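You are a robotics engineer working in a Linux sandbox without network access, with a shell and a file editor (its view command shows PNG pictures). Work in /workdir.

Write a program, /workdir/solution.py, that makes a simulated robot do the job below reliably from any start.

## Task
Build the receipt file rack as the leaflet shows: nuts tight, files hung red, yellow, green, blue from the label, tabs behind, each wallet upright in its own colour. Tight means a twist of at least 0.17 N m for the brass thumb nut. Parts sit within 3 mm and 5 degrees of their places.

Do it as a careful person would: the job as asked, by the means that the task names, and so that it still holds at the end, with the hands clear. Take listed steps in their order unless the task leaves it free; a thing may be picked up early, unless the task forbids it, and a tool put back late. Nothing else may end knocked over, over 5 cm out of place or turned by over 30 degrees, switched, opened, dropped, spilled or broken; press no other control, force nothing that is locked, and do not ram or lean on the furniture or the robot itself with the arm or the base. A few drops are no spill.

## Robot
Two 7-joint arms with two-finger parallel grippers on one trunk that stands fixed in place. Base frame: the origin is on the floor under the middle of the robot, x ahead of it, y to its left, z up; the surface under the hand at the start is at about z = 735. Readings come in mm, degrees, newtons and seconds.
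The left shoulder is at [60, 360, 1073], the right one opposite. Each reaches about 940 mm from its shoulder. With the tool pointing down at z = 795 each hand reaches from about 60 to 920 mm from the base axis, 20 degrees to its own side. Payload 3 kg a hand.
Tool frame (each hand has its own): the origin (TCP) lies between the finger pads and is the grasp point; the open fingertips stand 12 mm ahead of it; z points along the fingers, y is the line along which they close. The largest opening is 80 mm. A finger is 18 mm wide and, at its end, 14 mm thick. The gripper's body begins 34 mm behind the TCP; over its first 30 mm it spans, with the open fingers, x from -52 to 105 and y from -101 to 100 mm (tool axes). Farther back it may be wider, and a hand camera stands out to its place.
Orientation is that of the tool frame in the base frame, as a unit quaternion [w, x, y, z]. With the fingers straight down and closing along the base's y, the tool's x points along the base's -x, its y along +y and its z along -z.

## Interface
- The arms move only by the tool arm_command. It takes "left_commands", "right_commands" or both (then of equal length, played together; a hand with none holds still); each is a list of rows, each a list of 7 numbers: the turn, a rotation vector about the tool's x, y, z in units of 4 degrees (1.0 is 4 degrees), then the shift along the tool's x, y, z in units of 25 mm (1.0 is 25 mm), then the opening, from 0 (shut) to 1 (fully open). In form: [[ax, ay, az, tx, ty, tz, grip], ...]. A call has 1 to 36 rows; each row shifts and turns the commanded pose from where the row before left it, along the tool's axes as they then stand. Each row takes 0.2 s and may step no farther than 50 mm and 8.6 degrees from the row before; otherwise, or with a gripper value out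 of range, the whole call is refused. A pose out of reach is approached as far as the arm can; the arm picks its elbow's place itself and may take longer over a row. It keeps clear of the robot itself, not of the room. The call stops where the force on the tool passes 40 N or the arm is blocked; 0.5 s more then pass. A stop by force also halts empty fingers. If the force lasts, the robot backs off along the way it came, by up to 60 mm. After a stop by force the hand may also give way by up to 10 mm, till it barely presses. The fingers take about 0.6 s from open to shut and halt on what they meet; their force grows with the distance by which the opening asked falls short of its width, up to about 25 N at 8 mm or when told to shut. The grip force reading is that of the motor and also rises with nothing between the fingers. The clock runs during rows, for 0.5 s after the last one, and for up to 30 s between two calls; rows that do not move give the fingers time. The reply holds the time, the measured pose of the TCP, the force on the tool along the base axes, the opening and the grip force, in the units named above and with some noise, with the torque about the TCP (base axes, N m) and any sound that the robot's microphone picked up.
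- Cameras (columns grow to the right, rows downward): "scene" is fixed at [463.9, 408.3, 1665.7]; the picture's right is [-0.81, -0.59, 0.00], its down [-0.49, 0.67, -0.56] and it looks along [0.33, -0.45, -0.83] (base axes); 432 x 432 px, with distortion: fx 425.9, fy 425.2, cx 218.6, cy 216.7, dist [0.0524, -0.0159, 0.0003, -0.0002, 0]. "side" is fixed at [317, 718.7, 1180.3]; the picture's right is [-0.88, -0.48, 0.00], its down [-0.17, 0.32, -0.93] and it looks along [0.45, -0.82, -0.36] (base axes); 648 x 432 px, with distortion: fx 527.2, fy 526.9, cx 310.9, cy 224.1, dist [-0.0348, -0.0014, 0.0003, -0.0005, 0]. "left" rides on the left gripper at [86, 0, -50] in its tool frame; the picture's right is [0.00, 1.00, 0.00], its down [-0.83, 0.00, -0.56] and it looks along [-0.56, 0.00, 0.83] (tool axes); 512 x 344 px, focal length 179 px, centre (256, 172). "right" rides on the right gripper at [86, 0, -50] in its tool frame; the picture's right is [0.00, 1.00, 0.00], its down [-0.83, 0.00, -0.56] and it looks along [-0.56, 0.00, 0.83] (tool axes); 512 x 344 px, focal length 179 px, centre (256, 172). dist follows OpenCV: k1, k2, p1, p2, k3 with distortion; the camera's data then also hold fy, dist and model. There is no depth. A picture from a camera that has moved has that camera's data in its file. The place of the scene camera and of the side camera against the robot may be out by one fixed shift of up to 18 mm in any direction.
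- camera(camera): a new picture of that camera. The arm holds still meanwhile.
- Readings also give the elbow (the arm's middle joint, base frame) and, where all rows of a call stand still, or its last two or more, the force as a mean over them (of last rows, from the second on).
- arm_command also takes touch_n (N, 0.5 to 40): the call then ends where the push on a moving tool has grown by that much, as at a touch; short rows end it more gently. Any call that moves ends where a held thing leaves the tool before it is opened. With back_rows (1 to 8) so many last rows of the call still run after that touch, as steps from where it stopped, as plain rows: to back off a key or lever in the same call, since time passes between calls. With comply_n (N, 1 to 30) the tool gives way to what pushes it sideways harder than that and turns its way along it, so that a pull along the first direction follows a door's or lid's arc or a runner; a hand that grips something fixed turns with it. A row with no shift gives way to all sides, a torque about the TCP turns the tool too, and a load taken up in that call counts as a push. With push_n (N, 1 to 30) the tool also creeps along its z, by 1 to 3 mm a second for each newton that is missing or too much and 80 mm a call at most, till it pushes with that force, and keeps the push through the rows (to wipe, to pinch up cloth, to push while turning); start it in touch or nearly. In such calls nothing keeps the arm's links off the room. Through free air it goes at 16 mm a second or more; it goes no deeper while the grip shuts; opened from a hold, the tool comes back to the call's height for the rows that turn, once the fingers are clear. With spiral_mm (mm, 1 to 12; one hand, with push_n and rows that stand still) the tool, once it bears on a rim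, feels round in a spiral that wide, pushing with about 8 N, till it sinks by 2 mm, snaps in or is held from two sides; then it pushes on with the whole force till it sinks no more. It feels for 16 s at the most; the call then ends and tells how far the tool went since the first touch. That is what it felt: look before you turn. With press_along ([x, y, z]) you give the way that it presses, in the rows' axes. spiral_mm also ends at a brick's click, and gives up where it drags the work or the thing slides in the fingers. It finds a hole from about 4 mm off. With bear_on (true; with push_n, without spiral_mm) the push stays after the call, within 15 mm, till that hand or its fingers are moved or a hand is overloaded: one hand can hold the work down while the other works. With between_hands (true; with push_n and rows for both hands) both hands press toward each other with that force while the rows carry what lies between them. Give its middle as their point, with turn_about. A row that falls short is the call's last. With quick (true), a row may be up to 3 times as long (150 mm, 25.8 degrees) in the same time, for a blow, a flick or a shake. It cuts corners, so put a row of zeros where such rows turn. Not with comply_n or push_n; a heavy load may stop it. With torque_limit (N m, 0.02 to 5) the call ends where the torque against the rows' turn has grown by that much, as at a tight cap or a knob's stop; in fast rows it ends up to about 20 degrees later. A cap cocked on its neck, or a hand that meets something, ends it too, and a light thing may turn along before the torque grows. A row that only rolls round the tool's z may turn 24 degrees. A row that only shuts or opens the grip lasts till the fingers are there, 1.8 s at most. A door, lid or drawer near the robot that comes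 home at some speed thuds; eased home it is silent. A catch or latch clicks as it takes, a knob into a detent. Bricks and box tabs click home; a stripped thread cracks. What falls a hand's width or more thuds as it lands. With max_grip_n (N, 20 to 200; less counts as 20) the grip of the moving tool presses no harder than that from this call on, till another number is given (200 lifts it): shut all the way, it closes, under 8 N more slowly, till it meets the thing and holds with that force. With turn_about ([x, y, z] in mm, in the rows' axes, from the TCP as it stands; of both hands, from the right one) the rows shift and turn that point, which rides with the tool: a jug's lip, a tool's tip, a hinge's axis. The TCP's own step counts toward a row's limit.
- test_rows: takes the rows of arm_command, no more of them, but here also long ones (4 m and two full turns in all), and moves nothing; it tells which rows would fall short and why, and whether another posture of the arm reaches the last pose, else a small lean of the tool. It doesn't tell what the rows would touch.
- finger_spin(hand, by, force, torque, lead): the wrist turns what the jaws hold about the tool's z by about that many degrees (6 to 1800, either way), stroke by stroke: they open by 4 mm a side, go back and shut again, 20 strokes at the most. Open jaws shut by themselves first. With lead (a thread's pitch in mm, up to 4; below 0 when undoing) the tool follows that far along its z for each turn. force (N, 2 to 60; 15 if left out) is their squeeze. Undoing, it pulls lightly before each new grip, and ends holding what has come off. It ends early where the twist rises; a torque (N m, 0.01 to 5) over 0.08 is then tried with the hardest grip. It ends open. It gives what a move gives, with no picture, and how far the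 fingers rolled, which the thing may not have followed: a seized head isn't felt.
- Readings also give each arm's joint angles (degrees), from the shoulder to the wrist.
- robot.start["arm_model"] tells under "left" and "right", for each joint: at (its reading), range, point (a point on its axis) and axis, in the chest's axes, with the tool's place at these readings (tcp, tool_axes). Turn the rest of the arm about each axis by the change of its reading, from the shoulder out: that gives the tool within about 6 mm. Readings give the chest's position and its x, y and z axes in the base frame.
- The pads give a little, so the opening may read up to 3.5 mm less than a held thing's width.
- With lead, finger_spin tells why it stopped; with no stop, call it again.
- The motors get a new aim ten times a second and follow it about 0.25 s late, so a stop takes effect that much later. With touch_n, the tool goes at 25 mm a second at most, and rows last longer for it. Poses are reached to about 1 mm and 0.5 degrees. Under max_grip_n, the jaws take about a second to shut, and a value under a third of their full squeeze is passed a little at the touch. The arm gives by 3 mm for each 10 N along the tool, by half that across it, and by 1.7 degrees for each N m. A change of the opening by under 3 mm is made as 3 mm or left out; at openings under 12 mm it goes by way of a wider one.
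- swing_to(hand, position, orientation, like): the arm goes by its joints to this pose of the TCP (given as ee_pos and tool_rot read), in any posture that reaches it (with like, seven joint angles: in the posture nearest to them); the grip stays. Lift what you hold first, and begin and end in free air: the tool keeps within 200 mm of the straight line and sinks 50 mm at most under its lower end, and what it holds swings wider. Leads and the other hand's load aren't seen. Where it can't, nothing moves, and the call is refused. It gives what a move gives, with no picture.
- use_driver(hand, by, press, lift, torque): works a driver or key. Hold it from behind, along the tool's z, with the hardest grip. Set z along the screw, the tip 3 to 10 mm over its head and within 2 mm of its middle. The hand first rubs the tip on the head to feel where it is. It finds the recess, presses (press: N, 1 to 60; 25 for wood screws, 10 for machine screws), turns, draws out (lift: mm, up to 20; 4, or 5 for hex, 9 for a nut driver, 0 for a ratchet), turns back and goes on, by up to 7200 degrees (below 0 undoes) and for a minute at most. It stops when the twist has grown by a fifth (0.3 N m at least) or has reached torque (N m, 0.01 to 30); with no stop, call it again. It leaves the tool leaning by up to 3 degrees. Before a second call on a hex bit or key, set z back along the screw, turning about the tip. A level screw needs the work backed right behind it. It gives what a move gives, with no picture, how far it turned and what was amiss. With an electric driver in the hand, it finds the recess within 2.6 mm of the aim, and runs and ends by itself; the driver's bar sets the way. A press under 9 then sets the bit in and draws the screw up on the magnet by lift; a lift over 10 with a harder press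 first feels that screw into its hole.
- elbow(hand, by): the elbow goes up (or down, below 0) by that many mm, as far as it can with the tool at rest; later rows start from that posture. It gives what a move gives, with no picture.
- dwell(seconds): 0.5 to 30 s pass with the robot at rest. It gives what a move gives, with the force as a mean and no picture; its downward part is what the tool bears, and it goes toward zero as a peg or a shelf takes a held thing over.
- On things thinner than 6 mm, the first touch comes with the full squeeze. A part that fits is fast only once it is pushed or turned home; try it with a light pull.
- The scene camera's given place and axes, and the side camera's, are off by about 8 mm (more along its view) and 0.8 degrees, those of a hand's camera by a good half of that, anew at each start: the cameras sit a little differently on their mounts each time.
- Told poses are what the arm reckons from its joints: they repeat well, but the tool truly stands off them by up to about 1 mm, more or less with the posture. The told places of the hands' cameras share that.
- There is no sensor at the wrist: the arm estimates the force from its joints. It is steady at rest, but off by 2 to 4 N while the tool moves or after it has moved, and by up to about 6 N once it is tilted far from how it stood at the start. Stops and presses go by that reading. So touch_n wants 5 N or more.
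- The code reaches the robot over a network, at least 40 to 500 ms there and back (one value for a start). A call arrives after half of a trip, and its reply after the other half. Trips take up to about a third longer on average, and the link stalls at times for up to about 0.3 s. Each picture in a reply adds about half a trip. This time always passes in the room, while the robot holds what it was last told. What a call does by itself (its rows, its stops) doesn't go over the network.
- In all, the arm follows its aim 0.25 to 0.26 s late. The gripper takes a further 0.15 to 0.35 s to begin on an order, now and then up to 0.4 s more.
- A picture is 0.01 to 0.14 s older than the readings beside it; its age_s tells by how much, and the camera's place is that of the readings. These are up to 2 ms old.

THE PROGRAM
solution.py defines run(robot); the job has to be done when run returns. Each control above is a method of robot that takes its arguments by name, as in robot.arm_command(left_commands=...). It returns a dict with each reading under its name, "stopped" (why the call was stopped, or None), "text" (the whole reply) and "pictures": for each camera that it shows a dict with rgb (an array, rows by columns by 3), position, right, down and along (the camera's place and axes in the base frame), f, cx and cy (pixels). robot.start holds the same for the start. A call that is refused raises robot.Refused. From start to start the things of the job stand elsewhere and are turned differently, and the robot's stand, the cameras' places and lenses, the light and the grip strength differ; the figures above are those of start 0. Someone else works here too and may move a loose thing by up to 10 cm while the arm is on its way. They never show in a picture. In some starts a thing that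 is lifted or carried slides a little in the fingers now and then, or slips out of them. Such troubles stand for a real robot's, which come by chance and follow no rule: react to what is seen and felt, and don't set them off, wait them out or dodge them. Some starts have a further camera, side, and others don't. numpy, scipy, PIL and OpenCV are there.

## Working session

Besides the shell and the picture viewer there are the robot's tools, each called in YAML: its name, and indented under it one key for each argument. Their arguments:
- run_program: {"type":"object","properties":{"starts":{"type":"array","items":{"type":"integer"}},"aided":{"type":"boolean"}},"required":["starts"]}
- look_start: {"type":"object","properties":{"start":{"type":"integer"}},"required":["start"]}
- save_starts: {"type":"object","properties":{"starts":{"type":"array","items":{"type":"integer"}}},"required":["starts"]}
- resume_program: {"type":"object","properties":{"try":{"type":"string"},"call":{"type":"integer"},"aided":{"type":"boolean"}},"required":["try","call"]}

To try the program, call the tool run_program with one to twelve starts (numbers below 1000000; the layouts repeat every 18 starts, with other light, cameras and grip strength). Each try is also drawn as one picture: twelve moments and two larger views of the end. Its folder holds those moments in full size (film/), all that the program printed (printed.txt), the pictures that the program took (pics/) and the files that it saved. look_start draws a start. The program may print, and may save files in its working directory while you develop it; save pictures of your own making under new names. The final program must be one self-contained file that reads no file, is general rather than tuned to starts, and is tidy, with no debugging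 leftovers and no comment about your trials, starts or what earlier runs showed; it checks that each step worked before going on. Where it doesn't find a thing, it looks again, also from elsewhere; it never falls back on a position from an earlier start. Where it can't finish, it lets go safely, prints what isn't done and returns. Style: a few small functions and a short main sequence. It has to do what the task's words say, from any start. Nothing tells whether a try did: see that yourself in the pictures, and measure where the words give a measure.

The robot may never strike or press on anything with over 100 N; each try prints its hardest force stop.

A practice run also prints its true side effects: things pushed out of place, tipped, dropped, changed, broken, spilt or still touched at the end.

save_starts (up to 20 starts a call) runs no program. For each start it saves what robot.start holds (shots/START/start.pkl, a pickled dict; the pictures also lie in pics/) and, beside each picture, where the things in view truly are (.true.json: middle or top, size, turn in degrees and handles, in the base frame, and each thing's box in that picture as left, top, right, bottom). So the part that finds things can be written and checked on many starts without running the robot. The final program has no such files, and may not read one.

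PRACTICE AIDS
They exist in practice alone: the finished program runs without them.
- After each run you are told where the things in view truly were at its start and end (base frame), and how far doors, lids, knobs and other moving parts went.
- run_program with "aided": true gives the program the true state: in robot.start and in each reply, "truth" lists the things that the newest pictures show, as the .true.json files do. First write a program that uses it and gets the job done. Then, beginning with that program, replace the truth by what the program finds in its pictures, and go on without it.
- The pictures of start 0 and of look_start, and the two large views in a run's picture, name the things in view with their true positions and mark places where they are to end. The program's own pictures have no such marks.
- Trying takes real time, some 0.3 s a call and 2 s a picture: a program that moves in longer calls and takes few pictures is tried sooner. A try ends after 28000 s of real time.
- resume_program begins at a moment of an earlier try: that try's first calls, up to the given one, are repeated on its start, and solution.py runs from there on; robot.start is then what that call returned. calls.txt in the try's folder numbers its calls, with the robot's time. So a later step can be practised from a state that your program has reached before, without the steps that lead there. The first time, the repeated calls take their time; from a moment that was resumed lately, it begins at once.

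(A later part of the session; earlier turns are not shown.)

```bash
cd /workdir; sed -n 90,184p runs/079_start153/log.txt | cut -c1-200; cat src/60_nuts.py
```

```text
[276] == checkpoint 10 call 276 t 336.8
[280] base 280 [773.13  12.   766.01   0.07] 0.98
[284] locate nut 284 [630.27 264.14 758.     0.4 ] 0.95 0.84
[287] locate nut 287 [631.34 264.08 758.     0.4 ] 0.98 0.89
[290]   l 5 touch_n=5 at [631.6  264.1  760.15] err [ 0.21  0.   -0.33] [ 0.  -0.2  0. ] f [-1.1 -2.4 -1.9] t [ 0.25 -0.29  0.35] w 28.8 
[291] the far left nut: the grip closed to 0.0 mm on a part of 22 mm
[291]   where shut:238 <- grasp:659 <- take_nut:1101 <- fetch_nut:1112 <- set_nut:1233 <- attempt:1867
[291] REPORT left [632. 264. 760.   0.  25.   0.] False
[291] REPORT right [ 480. -350. 1040.    0.   -0.   -0.] False
[292] TRUTH []
[295] swing left [0.1  0.1  0.45] 0.23 [0.6, -19.9, 0.8, 144.6, 0.3, 55.4, 1.0]
[305] match nut [299, 302, 305] [619.01 399.84 753.03  -5.46  -0.06   0.42] 0.99 0.99 0.86
[314] match nut [308, 311, 314, 299, 302, 305] [618.47 399.01 752.78  -2.67  -0.53  -0.1 ] 0.99 0.99 0.88
[314] flips [0.03 0.03 3.53 3.53]
[314] hunted nut [618.52 399.02 758.03  -2.67  -0.53  -0.1 ] 0.54
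[317] base 317 [773.22  11.77 766.01  -0.09] 1.0
[321] locate nut 321 [618.45 399.35 758.    -0.01] 0.96 0.89
[324] locate nut 324 [619.18 399.   758.    -0.02] 1.0 0.77
[326]   l 5 touch_n=5 at [619.   399.4  759.95] err [-0.18  0.43 -0.61] [-0.3  0.   0.4] f [-0.4 -0.8 -0.5] t [ 0.   -0.17  0.34] w 28.8 
[332] sight nut 332 [ 0.    0.12  0.9  -0.    0.    0.53] 0.68
[335]   l 5 touch_n=5 at [855.6  117.2  929.65] err [ 0.19 -0.44  2.83] [-0.   0.1  0.2] f [-0.6 -0.5  2.9] t [ 0.06 -0.23  0.24] w 21.3 
[335] nut on [0. 0. 0.] [  0.15  -0.33 162.03] -0.9
[339]   l 4 touch_n=5 at [855.3  115.2  929.85] err [-0.03 -0.15  3.01] [-0.  -0.1 -0. ] f [-1.1 -0.4 -1.7] t [ 0.13 -0.2   0.23] w 21.3 row 4 (left hand): TOUCH; the commanded pose now lies on the
[339] nut on [ 0.  -2.3  0. ] [ -0.14  -2.33 162.23] -0.9
[340]   l 6 push_n=6 at [856.1  114.7  929.55] err [ 0.7  -0.61 -0.3 ] [-0.1 -0.5 -0. ] f [-1.  -0.2  6.4] t [ 0.25 -0.09  0.24] w 21.3 
[345] catch 342 345 [-0.8  0.2  3.1] 10.66 4.55
[346]   l 14 push_n=6 at [856.4  116.8  928.85] err [ 1.02 -0.8  -0.99] [-0.5 -0.6 -0.1] f [-1.2 -1.9  5.7] t [ 0.41 -0.19 -0.07] w 21.3 
[351] nut 351 [  0.     0.02 161.55] 0.93 0.55
[363] nut 363 [  0.03   0.12 159.03] 0.93 0.64
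[375] nut 375 [  0.01   0.03 156.27] 0.92 0.57
[382] twist 0.07
[385] twist 0.37
[388] twist 0.15
[391] twist 0.16
[394] twist 0.28
[396] == checkpoint 11 call 396 t 608.5
[399] base 399 [773.34  11.99 766.02  -0.06] 1.0
[403] locate nut 403 [630.68 321.88 758.    -0.3 ] 0.94 0.86
[406] locate nut 406 [631.79 322.19 758.    -0.34] 1.0 0.75
[408]   l 5 touch_n=5 at [631.3  321.9  761.35] err [-0.53 -0.3   0.86] [0.  0.3 0.2] f [-0.9 -1.3 -1. ] t [ 0.1  -0.26  0.18] w 29.4 
[414] sight nut 414 [-0.01 -0.18 -0.8  -0.    0.    0.12] 0.7
[416]   l 4 touch_n=5 at [691.9  117.2  931.55] err [ 0.44 -0.88  2.96] [ 0.  -0.1  0. ] f [-0.7 -0.8 -1.6] t [ 0.   -0.4   0.27] w 21.6 row 4 (left hand): TOUCH; the commanded pose now lies on the
[416] nut on [0. 0. 0.] [  0.53  -1.03 162.22] 0.8
[417]   l 6 push_n=6 at [692.4  117.4  931.35] err [ 0.96 -0.66 -0.2 ] [ 0.1 -0.   0.3] f [-0.3 -0.2  5.9] t [ 0.12 -0.33  0.06] w 21.6 
[422] catch 419 422 [-0.4  0.2  3.5] 28.31 18.51
[423]   l 15 push_n=6 at [692.4  117.5  931.05] err [ 0.95 -0.56 -0.52] [ 0.1 -0.   0.2] f [ 0.2 -2.7  4.8] t [ 0.12 -0.16 -0.07] w 21.6 
[428] nut 428 [  0.16   0.43 161.71] 0.94 0.64
[440] nut 440 [ -0.    -0.   157.75] 0.91 0.61
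[449] twist 0.07
[452] twist 0.2
[455] twist 0.18
[458] twist -0.02
[461] twist 0.22
[463] == checkpoint 12 call 463 t 754.0
[465] swing left [-0.1   0.2  -0.75] 0.16 [1.0, -19.9, 0.3, 144.8, 0.2, 55.2, 1.3]
[468] base 468 [773.37  12.06 766.02  -0.32] 1.0
[472] locate nut 472 [628.85 217.38 758.    -0.62] 0.97 0.8
[475] locate nut 475 [628.7  217.24 758.    -0.61] 1.0 0.73
[477]   l 5 touch_n=5 at [628.4  217.8  760.85] err [-0.3   0.53  0.38] [ 0.1  0.  -0.1] f [ 0.6 -1.  -1.6] t [ 0.4  -0.16  0.13] w 29.1 
[481]   l 5 touch_n=5.0 at [610.3   15.3  760.75] err [-0.18  0.22  3.29] [ 0.1  0.  -0.1] f [-0.7 -0.1 -0.5] t [ 0.24 -0.21  0.24] w 21.0 row 5 (left hand): TOUCH; the commanded pose now lies on the
[484] swing left [-0.4  -0.2  -0.05] 0.28 [0.6, -20.1, 0.7, 144.9, 0.5, 55.0, 0.9]
[488] locate nut 488 [609.76  16.4  758.25  -0.04] 1.0 0.84
[491] locate nut 491 [608.93  16.2  758.25  -0.13] 1.0 0.98
[493]   r 4 touch_n=5 at [609.3   16.24 761.  ] err [0.38 0.07 0.22] [-0.1  0.   0.1] f [-1.  -2.   3.8] t [ 0.16 -0.02 -0.1 ] w 28.8 
[499] sight nut 499 [-0.    0.27 -0.48 -0.    0.    0.06] 0.63
[502]   r 4 touch_n=5 at [854.8  -94.36 931.  ] err [0.   0.06 2.85] [-0.2 -0.1 -0.1] f [-1.1 -1.4  1.7] t [-0.05 -0.06  0.02] w 21.0 row 4 (right hand): TOUCH; the commanded pose now lies on th
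[502] nut on [0. 0. 0.] [ -0.22   0.14 162.  ] 0.48
[503]   r 6 push_n=6 at [855.   -93.86 931.  ] err [0.22 0.55 0.  ] [-0.3 -0.1  0.3] f [-2.5 -2.3  5. ] t [ 0.15 -0.1  -0.02] w 21.0 
[508] catch 505 508 [-0.2  0.1  5.2] 22.31 6.63
[509]   r 15 push_n=6 at [855.6  -93.96 930.6 ] err [ 0.83  0.43 -0.62] [-0.5 -0.4 -0.2] f [-0.5 -2.1  5.6] t [-0.06  0.09 -0.02] w 21.0 
[513] nut 513 [ -0.13   0.39 161.47] 0.8 0.64
[526] nut 526 [ -0.04   0.09 158.84] 0.77 0.75
[538] nut 538 [ -0.02   0.06 156.14] 0.81 0.8
[544] twist 0.18
[547] twist 0.22
[550] twist 0.03
[553] twist 0.31
[556] twist 0.12
[558] == checkpoint 13 call 558 t 1000.8
[560] swing right [-0.1  -0.36  0.5 ] 0.36 [-1.4, -20.1, 2.7, 144.7, 0.8, 55.4, 0.6]
[563] base 563 [773.12  12.19 766.03  -0.36] 1.0
[567] locate nut 567 [675.4  203.89 758.    -0.45] 0.99 0.86
[570] locate nut 570 [675.93 204.99 758.    -0.46] 1.0 0.64
[570] the near right nut: the nut lies where the fingers have no room
[570]   where take_nut:1100 <- fetch_nut:1112 <- set_nut:1233 <- attempt:1867
[570] REPORT left [650. 204. 815.  -1.  25.  -0.] False
[570] REPORT right [ 480. -350. 1040.    0.   -0.   -0.] False
[571] TRUTH []
[574] swing left [ 0.2   0.2  -0.15] 0.36 [0.6, -19.8, 0.6, 144.6, 0.6, 55.3, 0.8]
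[584] match nut [578, 581, 584] [675.32 204.56 753.78  -2.19   0.01  -0.22] 1.0 1.0 0.73
[593] match nut [587, 590, 593, 578, 581, 584] [675.79 204.71 752.21   6.38   2.22  -0.45] 0.93 0.93 0.85
[593] flips [0.53 0.53 2.96 2.96]
[593] hunted nut [675.58 204.73 757.46   6.38   2.22  -0.45] 2.27
[595] swing left [-0.1  -0.1   0.35] 0.4 [0.2, -20.1, 1.2, 144.9, 0.2, 55.0, 1.0]
[595] the near right nut: the nut lies where the hands cannot get at it
# ---------------------------------------------------------------- nuts

THREAD = 6.2                    # length of the thread that a nut runs down, at 1 mm a turn
TIGHT = .17                     # twist of a tight nut, in N m
LEAN = 25.                      # pitch of the hand with which the far nuts are within reach
HANDOVER = pose(-190, 0, -8)    # a place between the rests that both arms reach

# A loose post leans in its socket, mostly across the rail, so its stud may stand at any of these spots.
SPOTS = sorted(grid((4, 2), (7, 1.15), FIX)[::2], key=lambda spot: np.hypot(2 * spot[0], spot[1]))


def nut_grip(yaw=0., pitch=LEAN):
    return hand(0, 0, 2.5, yaw, pitch)


def free_turns(job, arm, T):
    """The turns of an upright nut in which the usual grip has room."""
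    turns, things = [pose(*at(T), yaw) for yaw in range(-50, 51, 10)], obstacles(job)
    return [T for T in turns if fits(job, arm, moved(T @ nut_grip(), (0, 0, 2)), 29, things)]


def take_nut(job, arm, ranges):
    """Takes a nut from the mat, with the fingers turned so that they miss its neighbours, and lifts it."""
    def crowding(T):
        tips = apply(T, np.vstack([grid((10, 2), (7, 2), FIX) + y * Y for y in (-23, 23)]))
        return np.mean(arm.view.pick(brass, tips) * arm.view.pick(brass, tips - 10 * Z)) + abs(yaw_of(T)) / 2000

    arm.grip, T = 29., job.loose
    job.use(arm).move(raised(arm.aim, 960), hand(590, T[1, 3], 960))
    T = seek(arm, NUT, pose(*at(T)), ranges, hand(590, T[1, 3], 930))
    T = seek(arm, NUT, T, [(10, 2), (10, 2), FIX, FIX, FIX], moved(T @ nut_grip(), (-25, 0, 55)))
    job.loose, brass, turns = T, arm.view.likeness("brass"), free_turns(job, arm, T)
    if not turns:
        raise Trouble("the nut lies where the fingers have no room")
    grasp(job, arm, min(turns, key=crowding), nut_grip())
    arm.glide(moved(arm.aim, (0, 0, 20)), hand(job.kit[0, 3] - 190, T[1, 3], MAT + 45, 0, LEAN), step=25)


def fetch_nut(job, arm, socket):
    """The nuts lie on the left; for the right arm, the left one puts one down between the rests.

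    A nut is carried round the open files, not over them.
    """
    place, carrier = job.kit @ HANDOVER, job.left
    if arm is job.left or distance(job.loose, place) > 30:
        take_nut(job, carrier, [(40, 4), (130, 4), FIX, FIX, FIX])
    if carrier.holding and arm is job.right:
        down = holding_at(carrier, place)
        carrier.glide(moved(down, (0, 0, 28)), moved(down, (0, 0, 10)), step=25)
        carrier.feel(moved(down, (0, 0, -3)))
        carrier.open(36)
    if arm is job.right:
        take_nut(job, arm, [(20, 4), (20, 4), FIX, FIX, FIX])
    before = shifted_to(arm.aim, arm.aim[0, 3], apply(job.base, socket)[1])
    arm.glide(before, raised(before, 960), step=30)


def wrench(job, arm, socket, height, share, pitch):
    """The hand on a nut at that height, at a share from 1 to -1 of the widest stroke that it reaches."""
    def turned(swing):
        return pose(*point) @ nut_grip(heading + swing, pitch)

    point = apply(job.base, socket + (0, 0, height))
    heading = np.degrees(np.arctan2(*(point - arm.shoulder)[1::-1]))
    return turned(share * reachable(arm, range(60 if pitch else 90, 19, -2), turned))


def stroke(arm, end, back):
    """Grips, turns to the end pose, lets go and turns back; all about the upright through the nut."""
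    rows, turn = [], 8.5 if end[2, 2] > -.99 else 20
    for grip, target in ((0., arm.aim), (0., end), (0., end), (32., end), (32., back)):
        arm.grip = grip
        rows += arm.rows([target], turn=turn)
    arm.part_with()
    if arm.send(rows):
        raise Trouble("the hand met something while it turned a nut")


def nut_height(job, arm, socket, height):
    """Measures how high a nut stands on its stud."""
    view = arm.look()
    T, full = search(view, NUT, pose(*apply(job.base, socket + (0, 0, height)), yaw_of(arm.tool)),
                     [FIX, (2, 1), (6, 1), FIX, FIX])
    edges = NUT.edges(T, view)
    x, share = fit([view], lambda x, _: placed(edges, T @ pose(*x)), (.08, 1, 1), (3, 2, 1.5))
    note("nut", view.call, at(inv(job.base) @ T @ pose(*x)) - socket, full, share)  #dev
    if full < .6 or share < .4:
        raise Trouble("the nut is not on its stud")
    return at(inv(job.base) @ T @ pose(*x))[2]


def twist(arm):
    """Turns the nut on a little, and measures the twist that is still on the resting fingers till they open."""
    arm.shut(NUT.thickness, nut_grip())
    arm.holding = False
    arm.glide(about(at(arm.aim), -12 * Z) @ arm.aim)
    gripping = arm.torque[2]
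    arm.open(32)
    note("twist", gripping - arm.torque[2])  #dev
    return gripping - arm.torque[2]


def catches(arm):
    """Gives a nut that touches its stud a small turn, and tells whether the rail then follows a light pull."""
    arm.press(about(at(arm.aim), -20 * Z) @ arm.aim, 6)
    before, start = arm.look(), at(arm.tool)
    arm.glide(moved(arm.aim, (0, 0, 8)), step=2)
    after, points = arm.look(), (start - 25 * Z + grid((6, 1), (6, 1), (5, 1)))[None]
    was = sample(before.rgb, before.project(points))
    stayed, followed = (np.abs(sample(after.rgb, after.project(points + shift)) - was).mean()
                        for shift in (0, at(arm.tool) - start))
    note("catch", before.call, after.call, at(arm.tool) - start, stayed, followed)  #dev
    return followed < stayed


def start_nut(job, arm, socket):
    """Feels for the stud with the held nut till the thread catches, and draws the post upright with it."""
    def hold(spot, height, share):
        return moved(wrench(job, arm, socket + spot, NUT_TOP + THREAD + height, share, LEAN), (0, 0, slid))

    slid = 0
    arm.move(hold(0, 35, 0), hold(0, 14, 0))
    sight(job, arm)
    slid = at(inv(arm.load) @ inv(nut_grip()))[2]
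    for spot in SPOTS:
        arm.move(hold(spot, 5, .8), within=1)
        touched = arm.feel(hold(spot, -3, .8), 5, 2)
        note("nut on", spot, at(inv(job.base) @ arm.tool @ arm.load) - socket, slid)  #dev
        if touched and catches(arm):
            arm.press(hold(0, 0, -1), 6)
            return arm.open(32)
        arm.glide(raised(arm.aim, hold(0, 5, 0)[2, 3]))
    raise Trouble("a nut does not catch on its stud")


def tighten(job, arm, socket):
    """Runs a nut down its stud and turns on, with the full grip, till it holds the twist.

    Much of the twist goes out of the fingers as they come to rest. So a nut is also tight when
    they have slid round it, against a lesser reading, in three rounds.
    """
    def hold(share, pitch=LEAN if socket[0] > 0 else 0):
        return wrench(job, arm, socket, height, share, pitch)

    height, resisted = NUT_TOP + THREAD, 0
    for _ in range(12):
        arm.move(hold(0, LEAN))
        height = max(NUT_TOP, nut_height(job, arm, socket, height))
        arm.move(hold(1), within=1.5)
        gain = (yaw_of(hold(1)) - yaw_of(hold(-1))) / 360
        strokes = int((height - NUT_TOP + .5) / gain) + 1
        for _ in range(min(strokes, 8)):
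            height = max(NUT_TOP, height - gain)
            stroke(arm, hold(-1), hold(1))
        if strokes <= 8:
            held = max(twist(arm) for _ in range(5))
            resisted += held > .07
            if held > TIGHT + .04 or resisted == 3:
                return arm.move(moved(arm.aim, (0, 0, 30)), hand(*at(arm.aim) + (-60, 0, 60), 0, 15))
    raise Trouble("a nut does not become tight")


def set_nut(job, socket):
    arm, seat = job.left if socket[1] > 0 else job.right, pose(*socket + (0, 0, NUT_TOP))
    if distance(job.loose, job.base @ seat) > 12:
        check_base(job, job.left)
        fetch_nut(job, arm, socket)
        start_nut(job, arm, socket)
    else:
        arm.grip = 32.
        job.use(arm).move(raised(arm.aim, 980), wrench(job, arm, socket, NUT_TOP + 50, 0, LEAN))
    tighten(job, arm, socket)
    return seat
```

View /workdir/runs/079_start153/film.png

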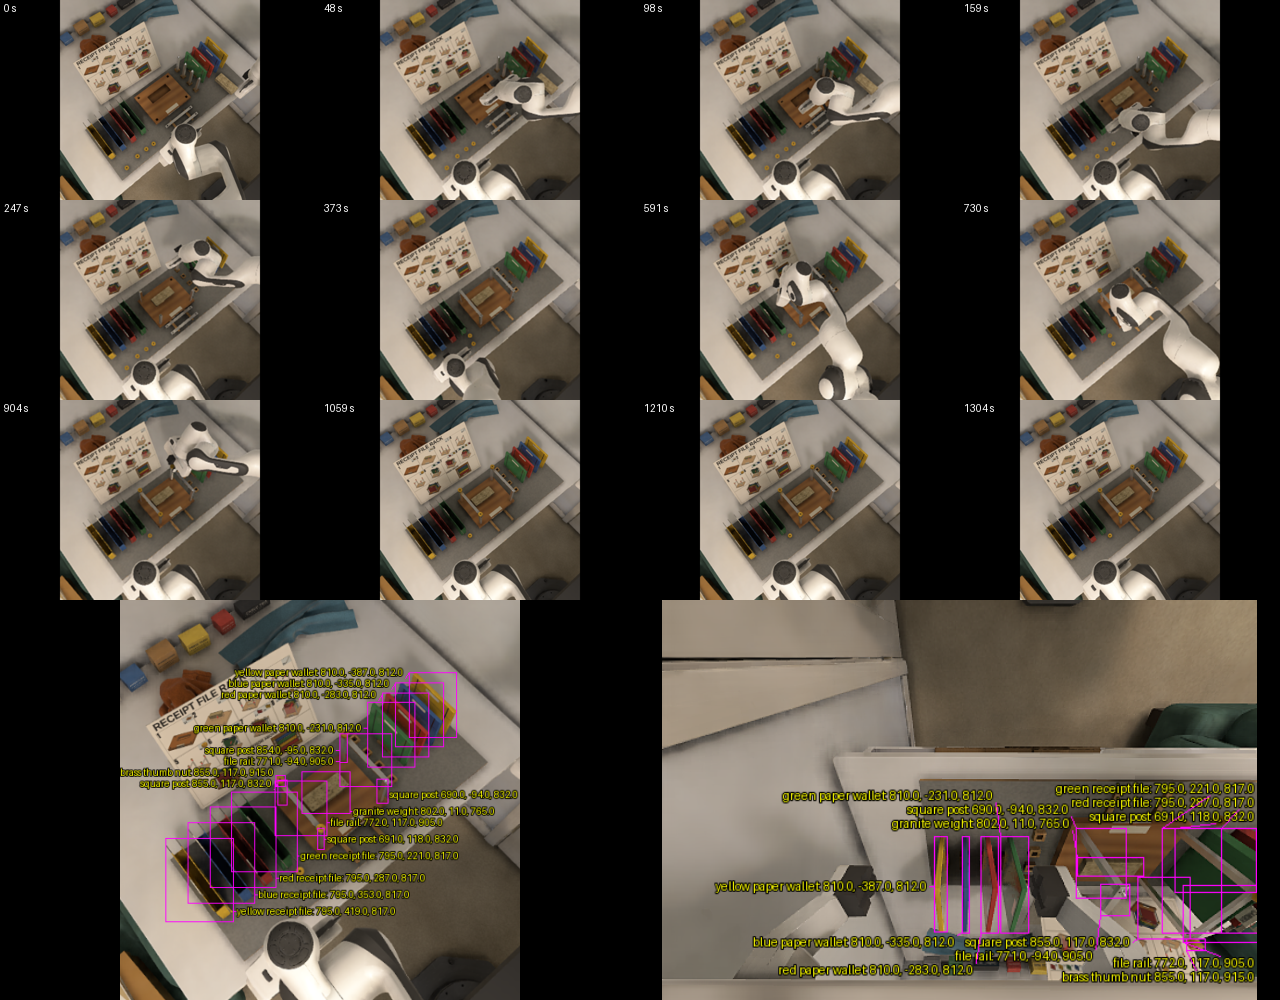

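```bash
cd /workdir; python3 dev/pics.py runs/079_start146 972 982 996 1010 1022 1082 2>&1 | tail -3; cat dev/pics.py; cat src/30_job.py; cat src/70_files.py
```

```text
    run=sorted(glob.glob('/workdir/runs/'+sys.argv[1]+'*'))[-1]
        ~~~~~~~~~~~~~~~~~~~~~~~~~~~~~~~~~~~~~~~~~~~~~~~~~~~^^^^
IndexError: list index out of range
import sys
exec(open('/workdir/dev/env.py').read())
run=sorted(glob.glob('/workdir/runs/'+sys.argv[1]+'*'))[-1]
ims=[]
for n in sys.argv[2:]:
    im=draw(load_view(f'{run}/v{n}.pkl'),s=1,gain=1.4); cv2.putText(im,n,(4,16),0,.5,(0,255,255)); ims.append(im)
sheet(ims,cols=2 if len(ims) in(2,4) else 3,scale=1 if len(ims)>4 else 1.3 if len(ims)>1 else 2)
# ---------------------------------------------------------------- finding and handling parts

class Job:
    """The two arms and what is known of the parts."""

    def __init__(self, robot):
        self.robot, self.left, self.right = robot, Arm(self, robot, "left"), Arm(self, robot, "right")
        self.base = self.kit = None                     # the base's pose now and at first
        self.stock, self.fitted = [], []                # (part, pose): in the room, and on the base
        self.part = self.origin = self.loose = None     # the part in work, where it was kept and where it is

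    def use(self, arm):
        """Clears the middle for one arm."""
        park(self.left if arm is self.right else self.right)
        if abs(arm.joints[0]) > 70:
            park(arm)
        return arm

    def elbow_room(self, arm):
        """How far the elbow may swing out before the arm comes near the wall on the right."""
        return arm.elbow[1] - (-420 if self.kit is None else self.kit[1, 3] - 480)

    def others(self):
        """All parts but the one in work, with their poses."""
        return [(BASE, self.base), *self.stock, *((part, self.base @ T) for part, T in self.fitted)]


def park(arm):
    home = hand(480, arm.side * 350, 1040)
    if distance(arm.aim, home) > 60:
        up = reachable(arm, [moved(raised(arm.aim, 1000), (-back, 0, 0)) for back in range(0, 50, 5)])
        try:
            arm.move(up, moved(home, (100, -50 * arm.side, 20)))
        except Trouble:
            if arm.tool[2, 3] < 970 and arm.tool[0, 3] > 660:
                raise
            if arm.tool[2, 3] < 970:
                arm.move(shifted_to(arm.aim, 430, arm.aim[1, 3]))       # a wound-up wrist needs free air to swing in
    if distance(arm.aim, home) > 5 or abs(arm.joints[0]) > 25:
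        arm.swing(home)


def reachable(arm, choices, tool=lambda T: T):
    """The first choice that the arm reaches with ease, or else the last."""
    return next((choice for choice in choices if arm.slack(tool(choice)) > 5), choices[-1])


def locate(view, part, guess, ranges):
    """The pose of a part that stands on a level surface near a guess, or None."""
    T, full = search(view, part, guess, ranges)
    edges = part.edges(T, view)
    x, share = fit([view], lambda x, _: placed(edges, T @ pose(x[0], x[1], 0, x[2])), (3, 3, 3), (3, 2, 1.5))
    T = T @ pose(x[0], x[1], 0, x[2])
    note("locate", part.name, view.call, six(T)[:4], full, share)  #dev
    return T if min(full, share) > .4 and full + share > 1.1 else None


def seek(arm, part, guess, ranges, stand):
    """Looks for a part from a stand and, if need be, from beside it."""
    for aside in ((0, 0, 0), (-30, 50, 30), (-30, -50, 30)):
        arm.move(moved(stand, aside))
        T = locate(arm.look(), part, guess, ranges)
        if T is not None:
            return T
    raise Trouble(f"the {part.name} is not in sight")


def grasp(job, arm, T, grip, rise=20.):
    """Comes down on the part with the hand at grip in the part's frame, and takes hold."""
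    job.loose = T
    arm.move(moved(T @ grip, (0, 0, rise)), within=1.5)
    if arm.meets(T @ grip, 5, 5):
        raise Trouble(f"the fingers came down on the {job.part.name}")
    arm.shut(job.part.thickness, grip)


def holding_at(arm, T):
    """The tool pose that puts the held part at T."""
    return T @ inv(arm.load)


def sight(job, arm):
    """Measures how the held part sits in the fingers; it may have slid down and turned since it was taken."""
    def refined(T, spans, slack=1.):
        edges = part.edges(T, view)
        x, share = fit([view], lambda x, _: placed(edges, T @ pivot @ pose(*x) @ inv(pivot)),
                       (along / 4, across, slack * min(down, 10) / 3, .3, slack * pitch / 4, across), spans)
        T = T @ pivot @ pose(*x) @ inv(pivot)
        return share + .06 * (slack < 1) - .1 * (at(inv(arm.tool @ arm.load) @ T)[2] > 4), T

    view, part, T, pivot = arm.look(), job.part, arm.tool @ arm.load, pose(*at(inv(arm.load)))
    along, across, down, pitch = part.play
    view.blocks += [(hook, T) for hook in HOOKS if part in FILES.values()]
    found, _ = search(view, part, T @ pose(z=-.45 * down), [(along, 1), FIX, (.63 * down, 1), FIX, (pitch, 1)], pivot)
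    share, T = max(refined(T, (3, 2, 2), .2), refined(T, (10, 6, 3, 2)), refined(T, (4, 3, 2)),
                   refined(found, (3, 2, 2)), key=lambda fit: fit[0])
    note("sight", part.name, view.call, six(inv(arm.tool @ arm.load) @ T), share)  #dev
    if share < .5:
        raise Trouble(f"the {part.name} cannot be made out in the fingers")
    arm.load = inv(arm.tool) @ T
    view.blocks.append((part.shape, T))
    return view


def probe(arm, point, pitch=15.):
    """Lowers the shut fingertips on a point and tells by how much the surface lies higher."""
    touch = hand(*point + (0, 0, 12 * np.cos(np.radians(pitch)) + 9 * np.sin(np.radians(pitch))), 0, pitch)
    arm.grip = 0.
    arm.move(raised(touch, arm.aim[2, 3]), moved(touch, (0, 0, 14)), within=1.5)
    if not arm.feel(moved(touch, (0, 0, -9)), 5, 2):
        raise Trouble("a part is not where it was seen")
    return arm.tool[2, 3] - touch[2, 3]


def drag(arm, top, by, force):
    """Slides a flat part along under the shut fingertips."""
    probe(arm, top, 25)
    arm.press(arm.aim, force)
    arm.press(moved(arm.aim, by), force)
    arm.glide(moved(arm.aim, (0, 0, 10)), moved(arm.aim, (0, 0, 120)))


# ---------------------------------------------------------------- keeping clear

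HAND = np.array([block((-28, 28), (-103, 103), (-100, -35)), block((-55, -26), (-20, 20), (-100, -32)),
                 block((26, 107), (-22, 22), (-80, -43)), block((-55, 55), (-55, 55), (-260, -100))])


def swollen(boxes, margin):
    return boxes + margin * np.sign(boxes - boxes.mean((-3, -2), keepdims=True))


@lru_cache(None)
def hand_blocks(opening, margin):
    """Boxes round the body, the camera, the wrist and the fingers."""
    fingers = [block((-10, 10), side * (opening / 2 + vec(0, thick)), zs) for side in (1, -1)
               for thick, zs in ((14.5, (-8, 12.5)), (20, (-20, -8)), (28, (-37, -20)))]
    return swollen(np.array([*HAND, *fingers]), margin)


def obstacles(job):
    return np.array([*apply(job.kit, FURNITURE), *(box for part, T in job.others() for box in apply(T, part.boxes))])


def collide(ones, others):
    """Whether any of some boxes overlaps any of some others."""
    ones, others = ones.reshape(-1, 8, 3), others.reshape(-1, 8, 3)
    i, j = np.nonzero(np.all((ones.min(1)[:, None] < others.max(1)) & (ones.max(1)[:, None] > others.min(1)), -1))
    if len(i) == 0:
        return False
    first, second = (corners[:, [1, 3, 4]] - corners[:, :1] for corners in (ones[i], others[j]))
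    axes = np.concatenate([first, second, np.cross(first[:, :, None], second[:, None]).reshape(-1, 9, 3)], 1)
    a, b = ones[i] @ axes.swapaxes(1, 2), others[j] @ axes.swapaxes(1, 2)
    return not np.all(np.any((a.min(1) > b.max(1)) | (b.min(1) > a.max(1)), -1))


def off_wall(job, tool):
    """By how much the forearm keeps off the wall on the right."""
    return (at(tool) - 207 * tool[:3, 2])[1] - job.kit[1, 3] + 480


def fits(job, arm, tool, opening, things, margin=0):
    """Whether the arm can hold the hand at a pose without touching the things. The wrist hardly bends upward."""
    out = unit((at(tool) - arm.shoulder) * (1, 1, 0))
    turned = arm.side * (yaw_of(tool) - np.degrees(np.arctan2(out[1], out[0])))
    ahead, aside = out @ tool[:3, 2], out[0] * tool[1, 2] - out[1] * tool[0, 2]
    return (arm.slack(tool) > 3 and -125 < turned < 112 and (ahead < .6 or abs(aside) > .45)
            and arm.side * tool[1, 3] > -180 and off_wall(job, tool) > 0
            and not collide(apply(tool, hand_blocks(opening, margin)), things))


def passable(job, arm, start, end, opening, things, margin=0, load=None):
    """Whether the hand, and what it holds, can go straight from one pose to another."""
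    count = int(2 + distance(start, end) / 12 + angle(start, end) / 6)
    for share in sorted(np.linspace(0, 1, count), key=lambda share: -abs(share - .5)):
        tool = blend(start, end, share)
        if not fits(job, arm, tool, opening, things, margin) or (
                load is not None and collide(apply(tool @ load, swollen(job.part.bulk, margin)), things)):
            return False
    return True


def route(job, arm, start, end, opening, things, load=None):
    """The two corners of the lowest way up, across and down for the hand and its load, or None."""
    for height in np.arange(min(start[2, 3], end[2, 3]), 1130, 25):
        up, down = (raised(T, max(height, T[2, 3] + 22)) for T in (start, end))
        if not passable(job, arm, end, down, opening, things) or (
                load is not None and not passable(job, arm, moved(start, (0, 0, 4)), up, opening, things)):
            return None
        if passable(job, arm, up, down, opening, things, 9, load):
            return up, down


# ---------------------------------------------------------------- the base and the stock

def calibrate(job, arm):
    """Finds the base and, from several views of it, how the hand camera sits on its mount."""
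    arm.grip = 80.
    job.use(arm).move(raised(arm.aim, 1000), hand(580, arm.side * 20, 1060))
    arm.white = arm.white * arm.look().grey(vec(650, 0, MAT) + grid((70, 4), (500, 4), FIX))
    base = job.base
    if base is None:
        base = seek(arm, BASE, pose(780, 0, MAT + 22), [(150, 10), (200, 10), FIX, (30, 6), FIX], arm.aim)
    views = []
    for x, y, z, yaw, pitch in ((-120, 50, 200, 0, 0), (-80, 90, 200, -90, 0), (-130, 30, 210, 45, 0),
                                (-60, 20, 200, 0, 35), (-90, 20, 95, 0, 10)):
        arm.move(hand(*at(base) + (x, arm.side * y, z), arm.side * yaw, pitch))
        views.append(arm.look())

    def model(x, view):
        view.remount(x[:6])
        return placed(BASE_EDGES, moved(base @ pose(*x[6:10]), x[10:].reshape(-1, 3)[views.index(view)]))

    x, share = fit(views, model, (5, 5, 5, .5, .5, .5, 20, 20, .7, 5) + 15 * (.3,), (12, 8, 5, 3, 2, 2))
    note("calibrate", x[:10], share)  #dev
    if share < .6:
        job.base = None
        raise Trouble("the pictures of the base do not agree")
    seen = base @ pose(*x[6:10])
    if job.base is None or np.linalg.norm(x[6:8]) > 4:
        job.base = moved(seen, (0, 0, -x[8]))
    if job.kit is None:
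        job.kit = job.base
    arm.mount, arm.bias = x[:6], at(seen) - at(job.base)
    arm.aim = moved(arm.aim, -arm.bias)


def find_base(job, view, doubt=10.):
    """Corrects the base's pose from a view."""
    def refined(T):
        x, share = fit([view], lambda x, _: placed(BASE_EDGES, T @ pose(*x)),
                       (doubt, doubt, .05, doubt / 2), (min(8, 2 * doubt), 4, 3, 2, 2))
        note("base", view.call, six(T @ pose(*x))[:4], share)  #dev
        return T @ pose(*x), share

    view.blocks += [(part.shape, job.base @ T) for part, T in job.fitted]
    base, share = refined(job.base)
    if share < .5:
        base, share = refined(search(view, BASE, job.base, [(100, 5), (100, 5), FIX, (20, 4), FIX])[0])
    if share < .5:
        raise Trouble("the base is not in sight")
    job.base = base


def check_base(job, arm):
    """Has a fresh look at the base, from above the rack's full height."""
    arm.grip = 80.
    job.use(arm).move(raised(arm.aim, 1000), job.base @ hand(-90, 0, 230, 0, 15))
    find_base(job, arm.look())


def draw_base(job):
    """Pulls the base up to the rests of the rails, which brings its rear within reach."""
    arm = job.use(job.left if job.base[1, 3] > 0 else job.right)
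    arm.grip = 80.
    for _ in range(3):
        arm.move(raised(arm.aim, MAT + 132), job.base @ hand(-70, 0, 110, 0, 10))
        find_base(job, arm.look())
        if job.base[0, 3] < job.kit[0, 3] - 20:
            return
        inside = job.base @ hand(*POCKET + (-6, 0, 5), 0, 18)
        arm.move(moved(inside, (0, 0, 20)))
        if arm.feel(inside):
            continue
        arm.feel(shifted_to(inside, job.kit[0, 3] - 19, inside[1, 3]), 20)
        job.base = moved(job.base, (min(0, arm.tool[0, 3] - inside[0, 3] + 12.5), 0, 0))
        arm.move(moved(arm.aim, (4, 0, 0)), moved(arm.aim, (4, 0, 30)))
    raise Trouble("the base does not come forward")


def take_stock(job):
    """Notes where the posts and the rails are kept, and finds each file and each wallet by its colour."""
    job.stock = [*((POST, job.kit @ pose(x, -182, POST_TOP - 6)) for x in (-80, -25, 30, 85)),
                 *((RAIL, job.kit @ pose(x, 0, -8, 90)) for x in (-190, -143))]
    for arm, parts, row in ((job.left, FILES, pose(0, 300, 103)), (job.right, WALLETS, pose(0, -320, 114))):
        stand = job.kit @ row @ hand(-100, 0, 130, 0, 10)
        job.use(arm).move(raised(arm.aim, 1000), stand)
        for part in parts.values():
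            job.stock.append((part, seek(arm, part, job.kit @ row, [(100, 5), (200, 4), FIX, (20, 5), FIX], stand)))


# ---------------------------------------------------------------- files

def hung(x):
    return pose(x, 0, FILE_TOP, -90)


def find_in_row(job, arm):
    """Has a close look at the file or wallet that is next."""
    stand = pose(*at(job.loose)) @ hand(-60, 0, 70, 0, 15)
    arm.move(raised(arm.aim, 1000), raised(stand, 1000))
    return seek(arm, job.part, job.loose, [(30, 3), (30, 3), FIX, (21, 3), FIX], stand)


def on_tab(colour):
    """The spot on a file's tab that is nearest to its middle."""
    return min(TABS[colour][0, 0, 0] - 11, TABS[colour][0, 1, 0] + 11, key=abs), 14, 13


def file_grips(part):
    """A file is pinched by its rear wall, its front wall or its tab. The foremost one will have no room behind it."""
    rear, front, tab = (-15, 14, -8), (-15, -14, -8), on_tab(part.colour)
    return [hand(*spot, 0, 10) for spot in ((front,) if part is FILES["red"] else (rear, front, tab))]


def free_grips(job, T):
    """The grips on a standing file for which its neighbours leave room."""
    things = obstacles(job)
    return [grip for grip in file_grips(job.part) if fits(job, job.left, T @ grip, 13, things, -2.5)]


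def take_file(job, arm):
    arm.grip = 13.
    T = job.loose = find_in_row(job, arm)
    grips = free_grips(job, T)
    if not grips:
        raise Trouble(f"the {job.part.name} stands where the fingers have no room")
    arm.move(raised(T @ grips[0], arm.aim[2, 3]))
    grasp(job, arm, T, grips[0], 43)
    arm.glide(moved(arm.aim, (0, 0, 15)), step=8)
    arm.glide(moved(arm.aim, (0, 0, 208)), step=25)


def over(job, arm, seat, height):
    """The tool pose that holds a part above its seat; its top leans toward the robot if the reach asks for that."""
    T = job.base @ moved(seat, (0, 0, height))
    foot = apply(T, job.part.shape[1].mean(0))
    return reachable(arm, [holding_at(arm, about(foot, -lean * Y) @ T) for lean in np.arange(0, 12, .5)])


def lower(job, arm, seat, heights):
    """Lowers the held part through some heights above its seat. If it meets something, it is lifted out again."""
    for _ in range(2):
        sight(job, arm)
        arm.move(over(job, arm, seat, heights[0]), within=1.5)
        if not any(arm.meets(over(job, arm, seat, height), 5, 5) for height in heights[1:]):
            return
        arm.move(over(job, arm, seat, heights[0] + 15), step=10)
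    arm.move(moved(arm.aim, (-60, 0, 0)))
    raise Trouble(f"the {job.part.name} meets something on its way down")


def rest_file(job, arm, seat):
    arm.move(over(job, arm, seat, 10), within=1)
    arm.feel(over(job, arm, seat, -6), 5, 2)
    note("hang", six(inv(job.base) @ arm.tool @ arm.load))  #dev
    arm.open(10)
    arm.move(moved(arm.aim, (0, 0, 45)))


def rehang_file(job, arm, T, seat):
    """Lifts a file that hangs off its place and lets it down again."""
    grip, arm.grip = file_grips(job.part)[0], 10.
    arm.move(raised(T @ grip, arm.aim[2, 3]))
    grasp(job, arm, T, grip, 45)
    arm.glide(moved(arm.aim, (0, 0, 10)), step=5)
    rest_file(job, arm, seat)


def see_file(job, arm, part, x):
    """The pose, on the base, of a file that hangs near x. Its top edge tells if a hook stands on top of its rail."""
    arm.move(raised(arm.aim, 975), job.base @ hand(x - 20, 0, FILE_TOP + 65, 0, 33))
    view, top = arm.look(), line((-92, -15, 0), (92, -15, 0), -Z, ANY, 30, .05)
    T, full = search(view, part, job.base @ hung(x), [(4, 2), (36, 2), FIX, FIX, FIX])
    (rise, slope), _ = fit([view], lambda x, _: placed(top, T @ pose(z=x[0], pitch=x[1])), (4, 3), (7, 5, 3, 2))
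    if rise + 1.6 * abs(slope) > 2.8:
        T = T @ pose(-2.5 * np.sign(slope), -1, 3, 0, 1.6 * np.sign(slope))
    edges = part.edges(T, view)
    error, share = fit([view], lambda x, _: placed(edges, T @ pose(*x)), (2, 2, .05, 2, .05, .3), (3, 2, 1.5))
    note("file", part.name, view.call, six(inv(job.base) @ T @ pose(*error)), full, share, rise + 1.6 * abs(slope))  #dev
    if full < .6 or share < .25:
        raise Trouble(f"the {part.name} does not hang on the rails")
    return inv(job.base) @ T @ pose(*error)


def push_file(job, arm, part, T):
    """Slides a hung file back along the rails to its place with the tips of the open fingers, and returns its pose."""
    def touching(x, y=0):
        return job.base @ hand(x - 30, y, FILE_TOP - 1, 0, 30)

    place, arm.grip = PLACES[part.colour], 80.
    end = place - 1
    for _ in range(5):
        if T[0, 3] > place - .8:
            return T
        arm.move(moved(touching(T[0, 3] - 10), (0, 0, 50)), touching(T[0, 3] - 10), within=1.5)
        arm.feel(touching(end, -T[1, 3]), 8, 4)
        reached = at(inv(job.base) @ arm.tool)[0] + 30
        arm.glide(touching(reached - 12, -T[1, 3]))
        T = see_file(job, arm, part, reached)
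        end = min(end + place - T[0, 3], end + 2.5)
    raise Trouble(f"the {part.name} does not slide to its place")


def set_file(job):
    """Hangs the file at the front, where the arm reaches, and pushes it back to its place."""
    arm, place, (behind, T) = job.left, PLACES[job.part.colour], job.fitted[-1]
    front = hung(min(place - .5, -45))
    check_base(job, arm)
    if job.loose[2, 3] < job.base[2, 3] + FILE_TOP - 20:
        if job.loose is not job.origin and behind in FILES.values():
            job.fitted[-1] = behind, push_file(job, arm, behind, see_file(job, arm, behind, T[0, 3]))
        take_file(job, arm)
        arm.move(over(job, arm, front, 170), step=25, turn=6)
        lower(job, arm, front, (152, 80, 10))
        rest_file(job, arm, front)
    for allowed in vec(1.6, 1.8, 2, 2.4, 2.8) + (place > -45):
        T = see_file(job, arm, job.part, at(inv(job.base) @ job.loose)[0])
        seated = T[2, 3] < FILE_TOP + 1.5 and np.hypot(max(0, T[0, 3] - place), T[1, 3]) < allowed
        if seated or T[0, 3] > -35:
            return push_file(job, arm, job.part, T)
        rehang_file(job, arm, job.base @ T, front)
    raise Trouble(f"the {job.part.name} does not settle on the rails")
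```

```bash
cd /workdir; python3 dev/pics.py 079_start146 972 982 996 1010 1022 1082 2>&1 | tail -3; cat src/25_kit.py; cat src/90_main.py; cat dev/fake.py
```

```text
# ---------------------------------------------------------------- the kit

class Part:
    """A kind of part. Its origin is the middle of its top; the fingers close along its y.

    It is known in pictures by its colour and outline, or by the given edges. Its play is how far
    it may be off in the fingers: along its x, y and z and in pitch. Its boxes also cover what
    stands out from its shape, and its bulk is one box round them.
    """

    def __init__(self, name, colour, shape, *marks, outlined=True, play=(4, 1, 12, 12), boxes=None, thickness=None):
        self.name, self.colour, self.shape, self.marks, self.play = name, colour, shape, marks, play
        self.outlined, self.boxes = outlined, boxes or [shape]
        self.bulk = block(*np.quantile(self.boxes, (0, 1), (0, 1, 2)).T)
        self.thickness, self.middle = thickness or np.ptp(shape[..., 1]), pose(*shape.mean((0, 1)))

    def edges(self, T, view):
        return np.vstack([*self.marks, *[outline(self.shape, T, view)] * self.outlined])


MAT = 744.              # height of the mat on which the kit lies

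# Places on the base, from the middle of its top; its label is toward -x.
SOCKETS = FAR_LEFT, NEAR_LEFT, FAR_RIGHT, NEAR_RIGHT = [vec(i * 82, j * 106, 0) for j in (1, -1) for i in (1, -1)]
POCKET = vec(30, 0, 0)
PLACES = {"blue": 51., "green": 17., "yellow": -17., "red": -51.}       # of the files along the rails
POST_TOP = 136.                 # of a fitted post's square part
RAIL_TOP = POST_TOP + 6
NUT_TOP = RAIL_TOP + 14         # of a tight nut
FILE_TOP = RAIL_TOP + 7         # of a hung file's walls
WALLET_TOP = FILE_TOP + 15      # of a wallet that stands in its file
LABEL = block((-101, -73), (-41, 41), (-20, 0))
BASE_EDGES = np.vstack([np.delete(rectangle((0, 0, 0), 100, 125, WARM, 12, .05), np.s_[12:24], 0),
                        *(rectangle(socket, 6.2, 6.2, (DARK - WARM) / 2, 3, .25) for socket in SOCKETS),
                        rectangle(POCKET, 25.7, 65.7, DARK, 8), rectangle((-84, 0, 0), 10.4, 40.4, PAPER)])

BASE = Part("base", "wood", box(200, 250, 22))
WEIGHT = Part("weight", "granite", box(130, 50, 30))
POST_HEAD = np.vstack([*(line((0, y, 3), (0, y, 12), -Y * y, DARK, 4) for y in (-2.8, 2.8)),
                       line((-5, -2, 0), (-5, 2, 0), -Z, BRIGHT, 8)])
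POST = Part("post", "metal", box(12, 12, 152),
            *(line((-6, y, 0), (-6, y, -140), -Y * y, ANY, 12, .01) for y in (-6, 6)),
            POST_HEAD, line((-6, -4, -152), (-6, 4, -152), Z, COOL, 8),
            outlined=False, boxes=[box(12, 12, 165) + 13 * Z])
RAIL = Part("rail", "metal", box(188, 14, 6), rectangle((0, 0, 0), 94, 7, ANY, 10, .06),
            *(circle((x, 0, 0), 3.9, DARK) for x in (-82, 82)), outlined=False, play=(7, 1, 8, 4))
NUT = Part("nut", "brass", prism(circle(0, 11, ANY, 24)[:, :2], 10.5),
           circle(0, 11, ANY, 24), circle(-10.5 * Z, 11, ANY, 24)[[7, 8, 9, 14, 15, 16]],
           circle(-14 * Z, 6.5, ANY, 16)[5:11], *(line((-1, y, 0), (-1, y, -10), -Y * y, ANY, 4) for y in (-11, 11)),
           outlined=False, play=(.4, 1, 8, .9), boxes=[box(20, 20, 14)])
HOOKS = [block((x - 13, x + 13), (y - 1, y + 1), (-12, 0)) for x in (-106, 106) for y in (-14, 14)]
TABS = {colour: box(44.5, 2, 22) + (1.31 * place, 14, 22) for colour, place in PLACES.items()}
FILES = {colour: Part(colour + " file", colour, box(184, 30, 125),
                      line((-90, -12, -20), (-90, 12, -20), -X, BRIGHT, 12), play=(4, .3, 16, 12),
                      boxes=[box(184, 30, 125), box(237, 30, 12), TABS[colour]], thickness=2) for colour in PLACES}
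WALLETS = {colour: Part(colour + " wallet", colour, box(164, 11, 136), line((-82, -4, 0), (-82, 4, 0), -Z, ANY, 8),
                        line((-82, -4, -136), (-82, 4, -136), Z, ANY, 12), play=(4, 1, 20, 16))
           for colour in ("green", "red", "blue", "yellow")}

# What stands fixed round the kit, from the middle of the base's top as it lies at first.
TABLE_FRONT = block((-262, -217), (-600, 600), (-120, -31))
LEAFLET = block((135, 330), (-330, 330), (-31, 300))
FURNITURE = [TABLE_FRONT, LEAFLET, block((-217, 500), (-600, 600), (-120, -31)),
             block((-215, 130), (-440, 470), (-31, -22)), block((-500, 500), (-700, -625), (-120, 700)),
             *(block((-212, -129), (y - 5, y + 5), (-22, -14)) for y in (-48, 48)),         # the rails' rests
             *(block((x - 13, x + 13), (-195, -169), (-22, -10)) for x in (-80, -25, 30, 85)),      # the posts' holders
             *(block((-20, 40), (y - 12, y + 12), (-22, -10)) for y in (-245, -297, -349, -401))]   # and the wallets'


# ---------------------------------------------------------------- the job

def steps(job):
    """The leaflet's steps: what each is called, the part that it fits, its function and that one's arguments."""
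    return [("checking the left camera", None, calibrate, job.left),
            ("checking the right camera", None, calibrate, job.right),
            ("drawing the base forward", None, draw_base),
            ("finding the parts", None, take_stock),
            ("the weight", WEIGHT, set_weight),
            ("the far left post", POST, set_post, FAR_LEFT),
            ("the near left post", POST, set_post, NEAR_LEFT),
            ("the near right post", POST, set_post, NEAR_RIGHT),
            ("the far right post", POST, set_post, FAR_RIGHT),
            ("the right rail", RAIL, set_rail, job.right),
            ("the left rail", RAIL, set_rail, job.left),
            ("the far left nut", NUT, set_nut, FAR_LEFT),
            ("the near left nut", NUT, set_nut, NEAR_LEFT),
            ("the far right nut", NUT, set_nut, FAR_RIGHT),
            ("the near right nut", NUT, set_nut, NEAR_RIGHT),
            *((f"the {part.name}", part, set_file) for part in FILES.values()),
            *((f"the {part.name}", part, set_wallet) for part in WALLETS.values())]


def issue(job, part):
    """Takes the next part of a kind off the stock; the weight and the nuts lie loose before the rows."""
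    kept = [index for index, (other, _) in enumerate(job.stock) if other is part]
    if kept:
        return job.stock.pop(kept[0])[1]
    return job.kit @ (pose(-150, -330, 8) if part is WEIGHT else pose(-170, 290, -8))


def attempt(job, name, part, step, *arguments):
    """Does a step, several times over if need be, and tells whether it worked."""
    job.part = part
    job.origin = job.loose = None if part is None else issue(job, part)
    for turn, aside in enumerate((0, 0, 0, -160, 0, 160, 0, -380, 0)):
        try:
            if turn:
                free_hands(job)
            if turn and part is not None:
                recover(job, aside * Y)
            seat = step(job, *arguments)
            job.fitted += [(part, seat)] * (part is not None)
            return True
        except (Trouble, job.robot.Refused) as trouble:
            print(f"{name}: {trouble}")
            report(job)  #dev
    return False


def withdraw(job):
    for _ in range(4):
        try:
            return free_hands(job)
        except (Trouble, job.robot.Refused) as trouble:
            print(f"taking the hands away: {trouble}")


def run(robot):
    job = Job(robot)
    todo = steps(job)
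    while todo and attempt(job, *todo[0]):
        todo.pop(0)
    withdraw(job)
    print("Not done: " + ", ".join(step[0] for step in todo) if todo else "The rack is built.")


exec(open('/workdir/dev/env.py').read())
import time,warnings; warnings.simplefilter('ignore')
class FR:
    Refused=RuntimeError; last={'time_s':0}
    start=pickle.load(open('/workdir/shots/0/start.pkl','rb'))
def _send(self,rows,**o):
    self.tool=self.aim; return False
Arm.send=_send; Arm.follows=lambda s,*t:True; Arm.swing=lambda s,T:setattr(s,"aim",T); Job.elbow_room=lambda j,a:999
def _shut(self,t,g): self.holding,self.load,self.width=t,inv(g),t
Arm.shut=_shut
ROW=('green','red','blue','yellow')
def fake(yb=14,nposts=0,rails=0,part=POST):
    job=Job(FR()); job.kit=pose(800,yb,766); job.base=pose(772,yb,766)
    if part in FLATS or part is NUT: nposts,rails=4,2
    if part is RAIL: nposts=4
    job.stock=[*((POST, job.kit @ pose(x, -182, 130)) for x in (-80, -25, 30, 85)[nposts+(part is POST):]),*((RAIL, job.kit @ pose(x, 0, -8, 90)) for x in (-190, -143)[rails+(part is RAIL):])]
    job.stock+=[(FILES[c],job.kit@pose(-5,207+66*i,103)) for i,c in enumerate(ROW)]
    job.stock+=[(WALLETS[c],job.kit@pose(10,-245-52*i,114)) for i,c in enumerate(ROW)]
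    job.fitted=[(WEIGHT,pose(30,0,14,90))]*(part is not WEIGHT)+[(POST,pose(*s+(0,0,136))) for s in (FAR_LEFT,NEAR_LEFT,NEAR_RIGHT,FAR_RIGHT)[:nposts]]+[(RAIL,pose(0,y,142)) for y in (-106,106)[:rails]]
    job.part=part; job.origin=job.kit
    if part in FLATS:
        for p in FLATS:
            job.origin=issue(job,p)
            if p is part: break
            job.fitted.append((p,hung(PLACES[p.colour]) if p in FILES.values() else pose(PLACES[p.colour],0,WALLET_TOP,90)))
    for a in (job.left,job.right): a.aim=a.tool=hand(480,a.side*350,1040)
    return job
def mid(job,x,y,level,*turn): return resting(job.part,pose(x,job.kit[1,3]+y,level),*turn)
def go(job,T,n=7):
    if not isinstance(T,np.ndarray): T=mid(job,*T)
    job.loose=T; t0=time.time(); print('--',job.part.name,(six(T@job.part.middle)-np.r_[0,job.kit[1,3],0,0,0,0]).round(),len(job.fitted),'yb',job.kit[1,3])
    for _ in range(n):
        for a in (job.left,job.right): a.aim=a.tool=hand(480,a.side*350,1040)
        job.loose=min(variants(job.part,job.loose,TURNS[job.part]),key=lambda T:angle(T,job.origin))
        if ready(job): print('   ready',round(time.time()-t0,1)); return
        try:
            if job.part is POST and on_bench(job): erect_post(job,job.right); print('   erect'); job.loose=moved(job.loose,(0,0,8))
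            elif transfer(job):
                job.loose=moved(job.loose,(0,0,8))
                if job.part is NUT:
                    t=tilt_of(job.loose); job.loose=resting(NUT,job.kit@HANDOVER@pose(z=-14),0,0 if t<60 else 90 if t<150 else 180)
            else:
                slide(job); m=middle_of(job)
                if m[0]<660 and tilt_of(job.loose)>60 and job.part is not NUT: job.loose=moved(job.loose,(0,0,744-apply(job.loose,job.part.bulk)[...,2].min()))
        except Trouble as e: print('   X',e,round(time.time()-t0,1)); return
    print('   X loops')
def note(*a):
    if a[0]=='transfer': print('   T',a[1],a[2].round(),a[3].round(),a[4].round(),round(a[5]))
    if a[0]=='slide': print('   S',a[1],a[2].round(),a[3].round())
```

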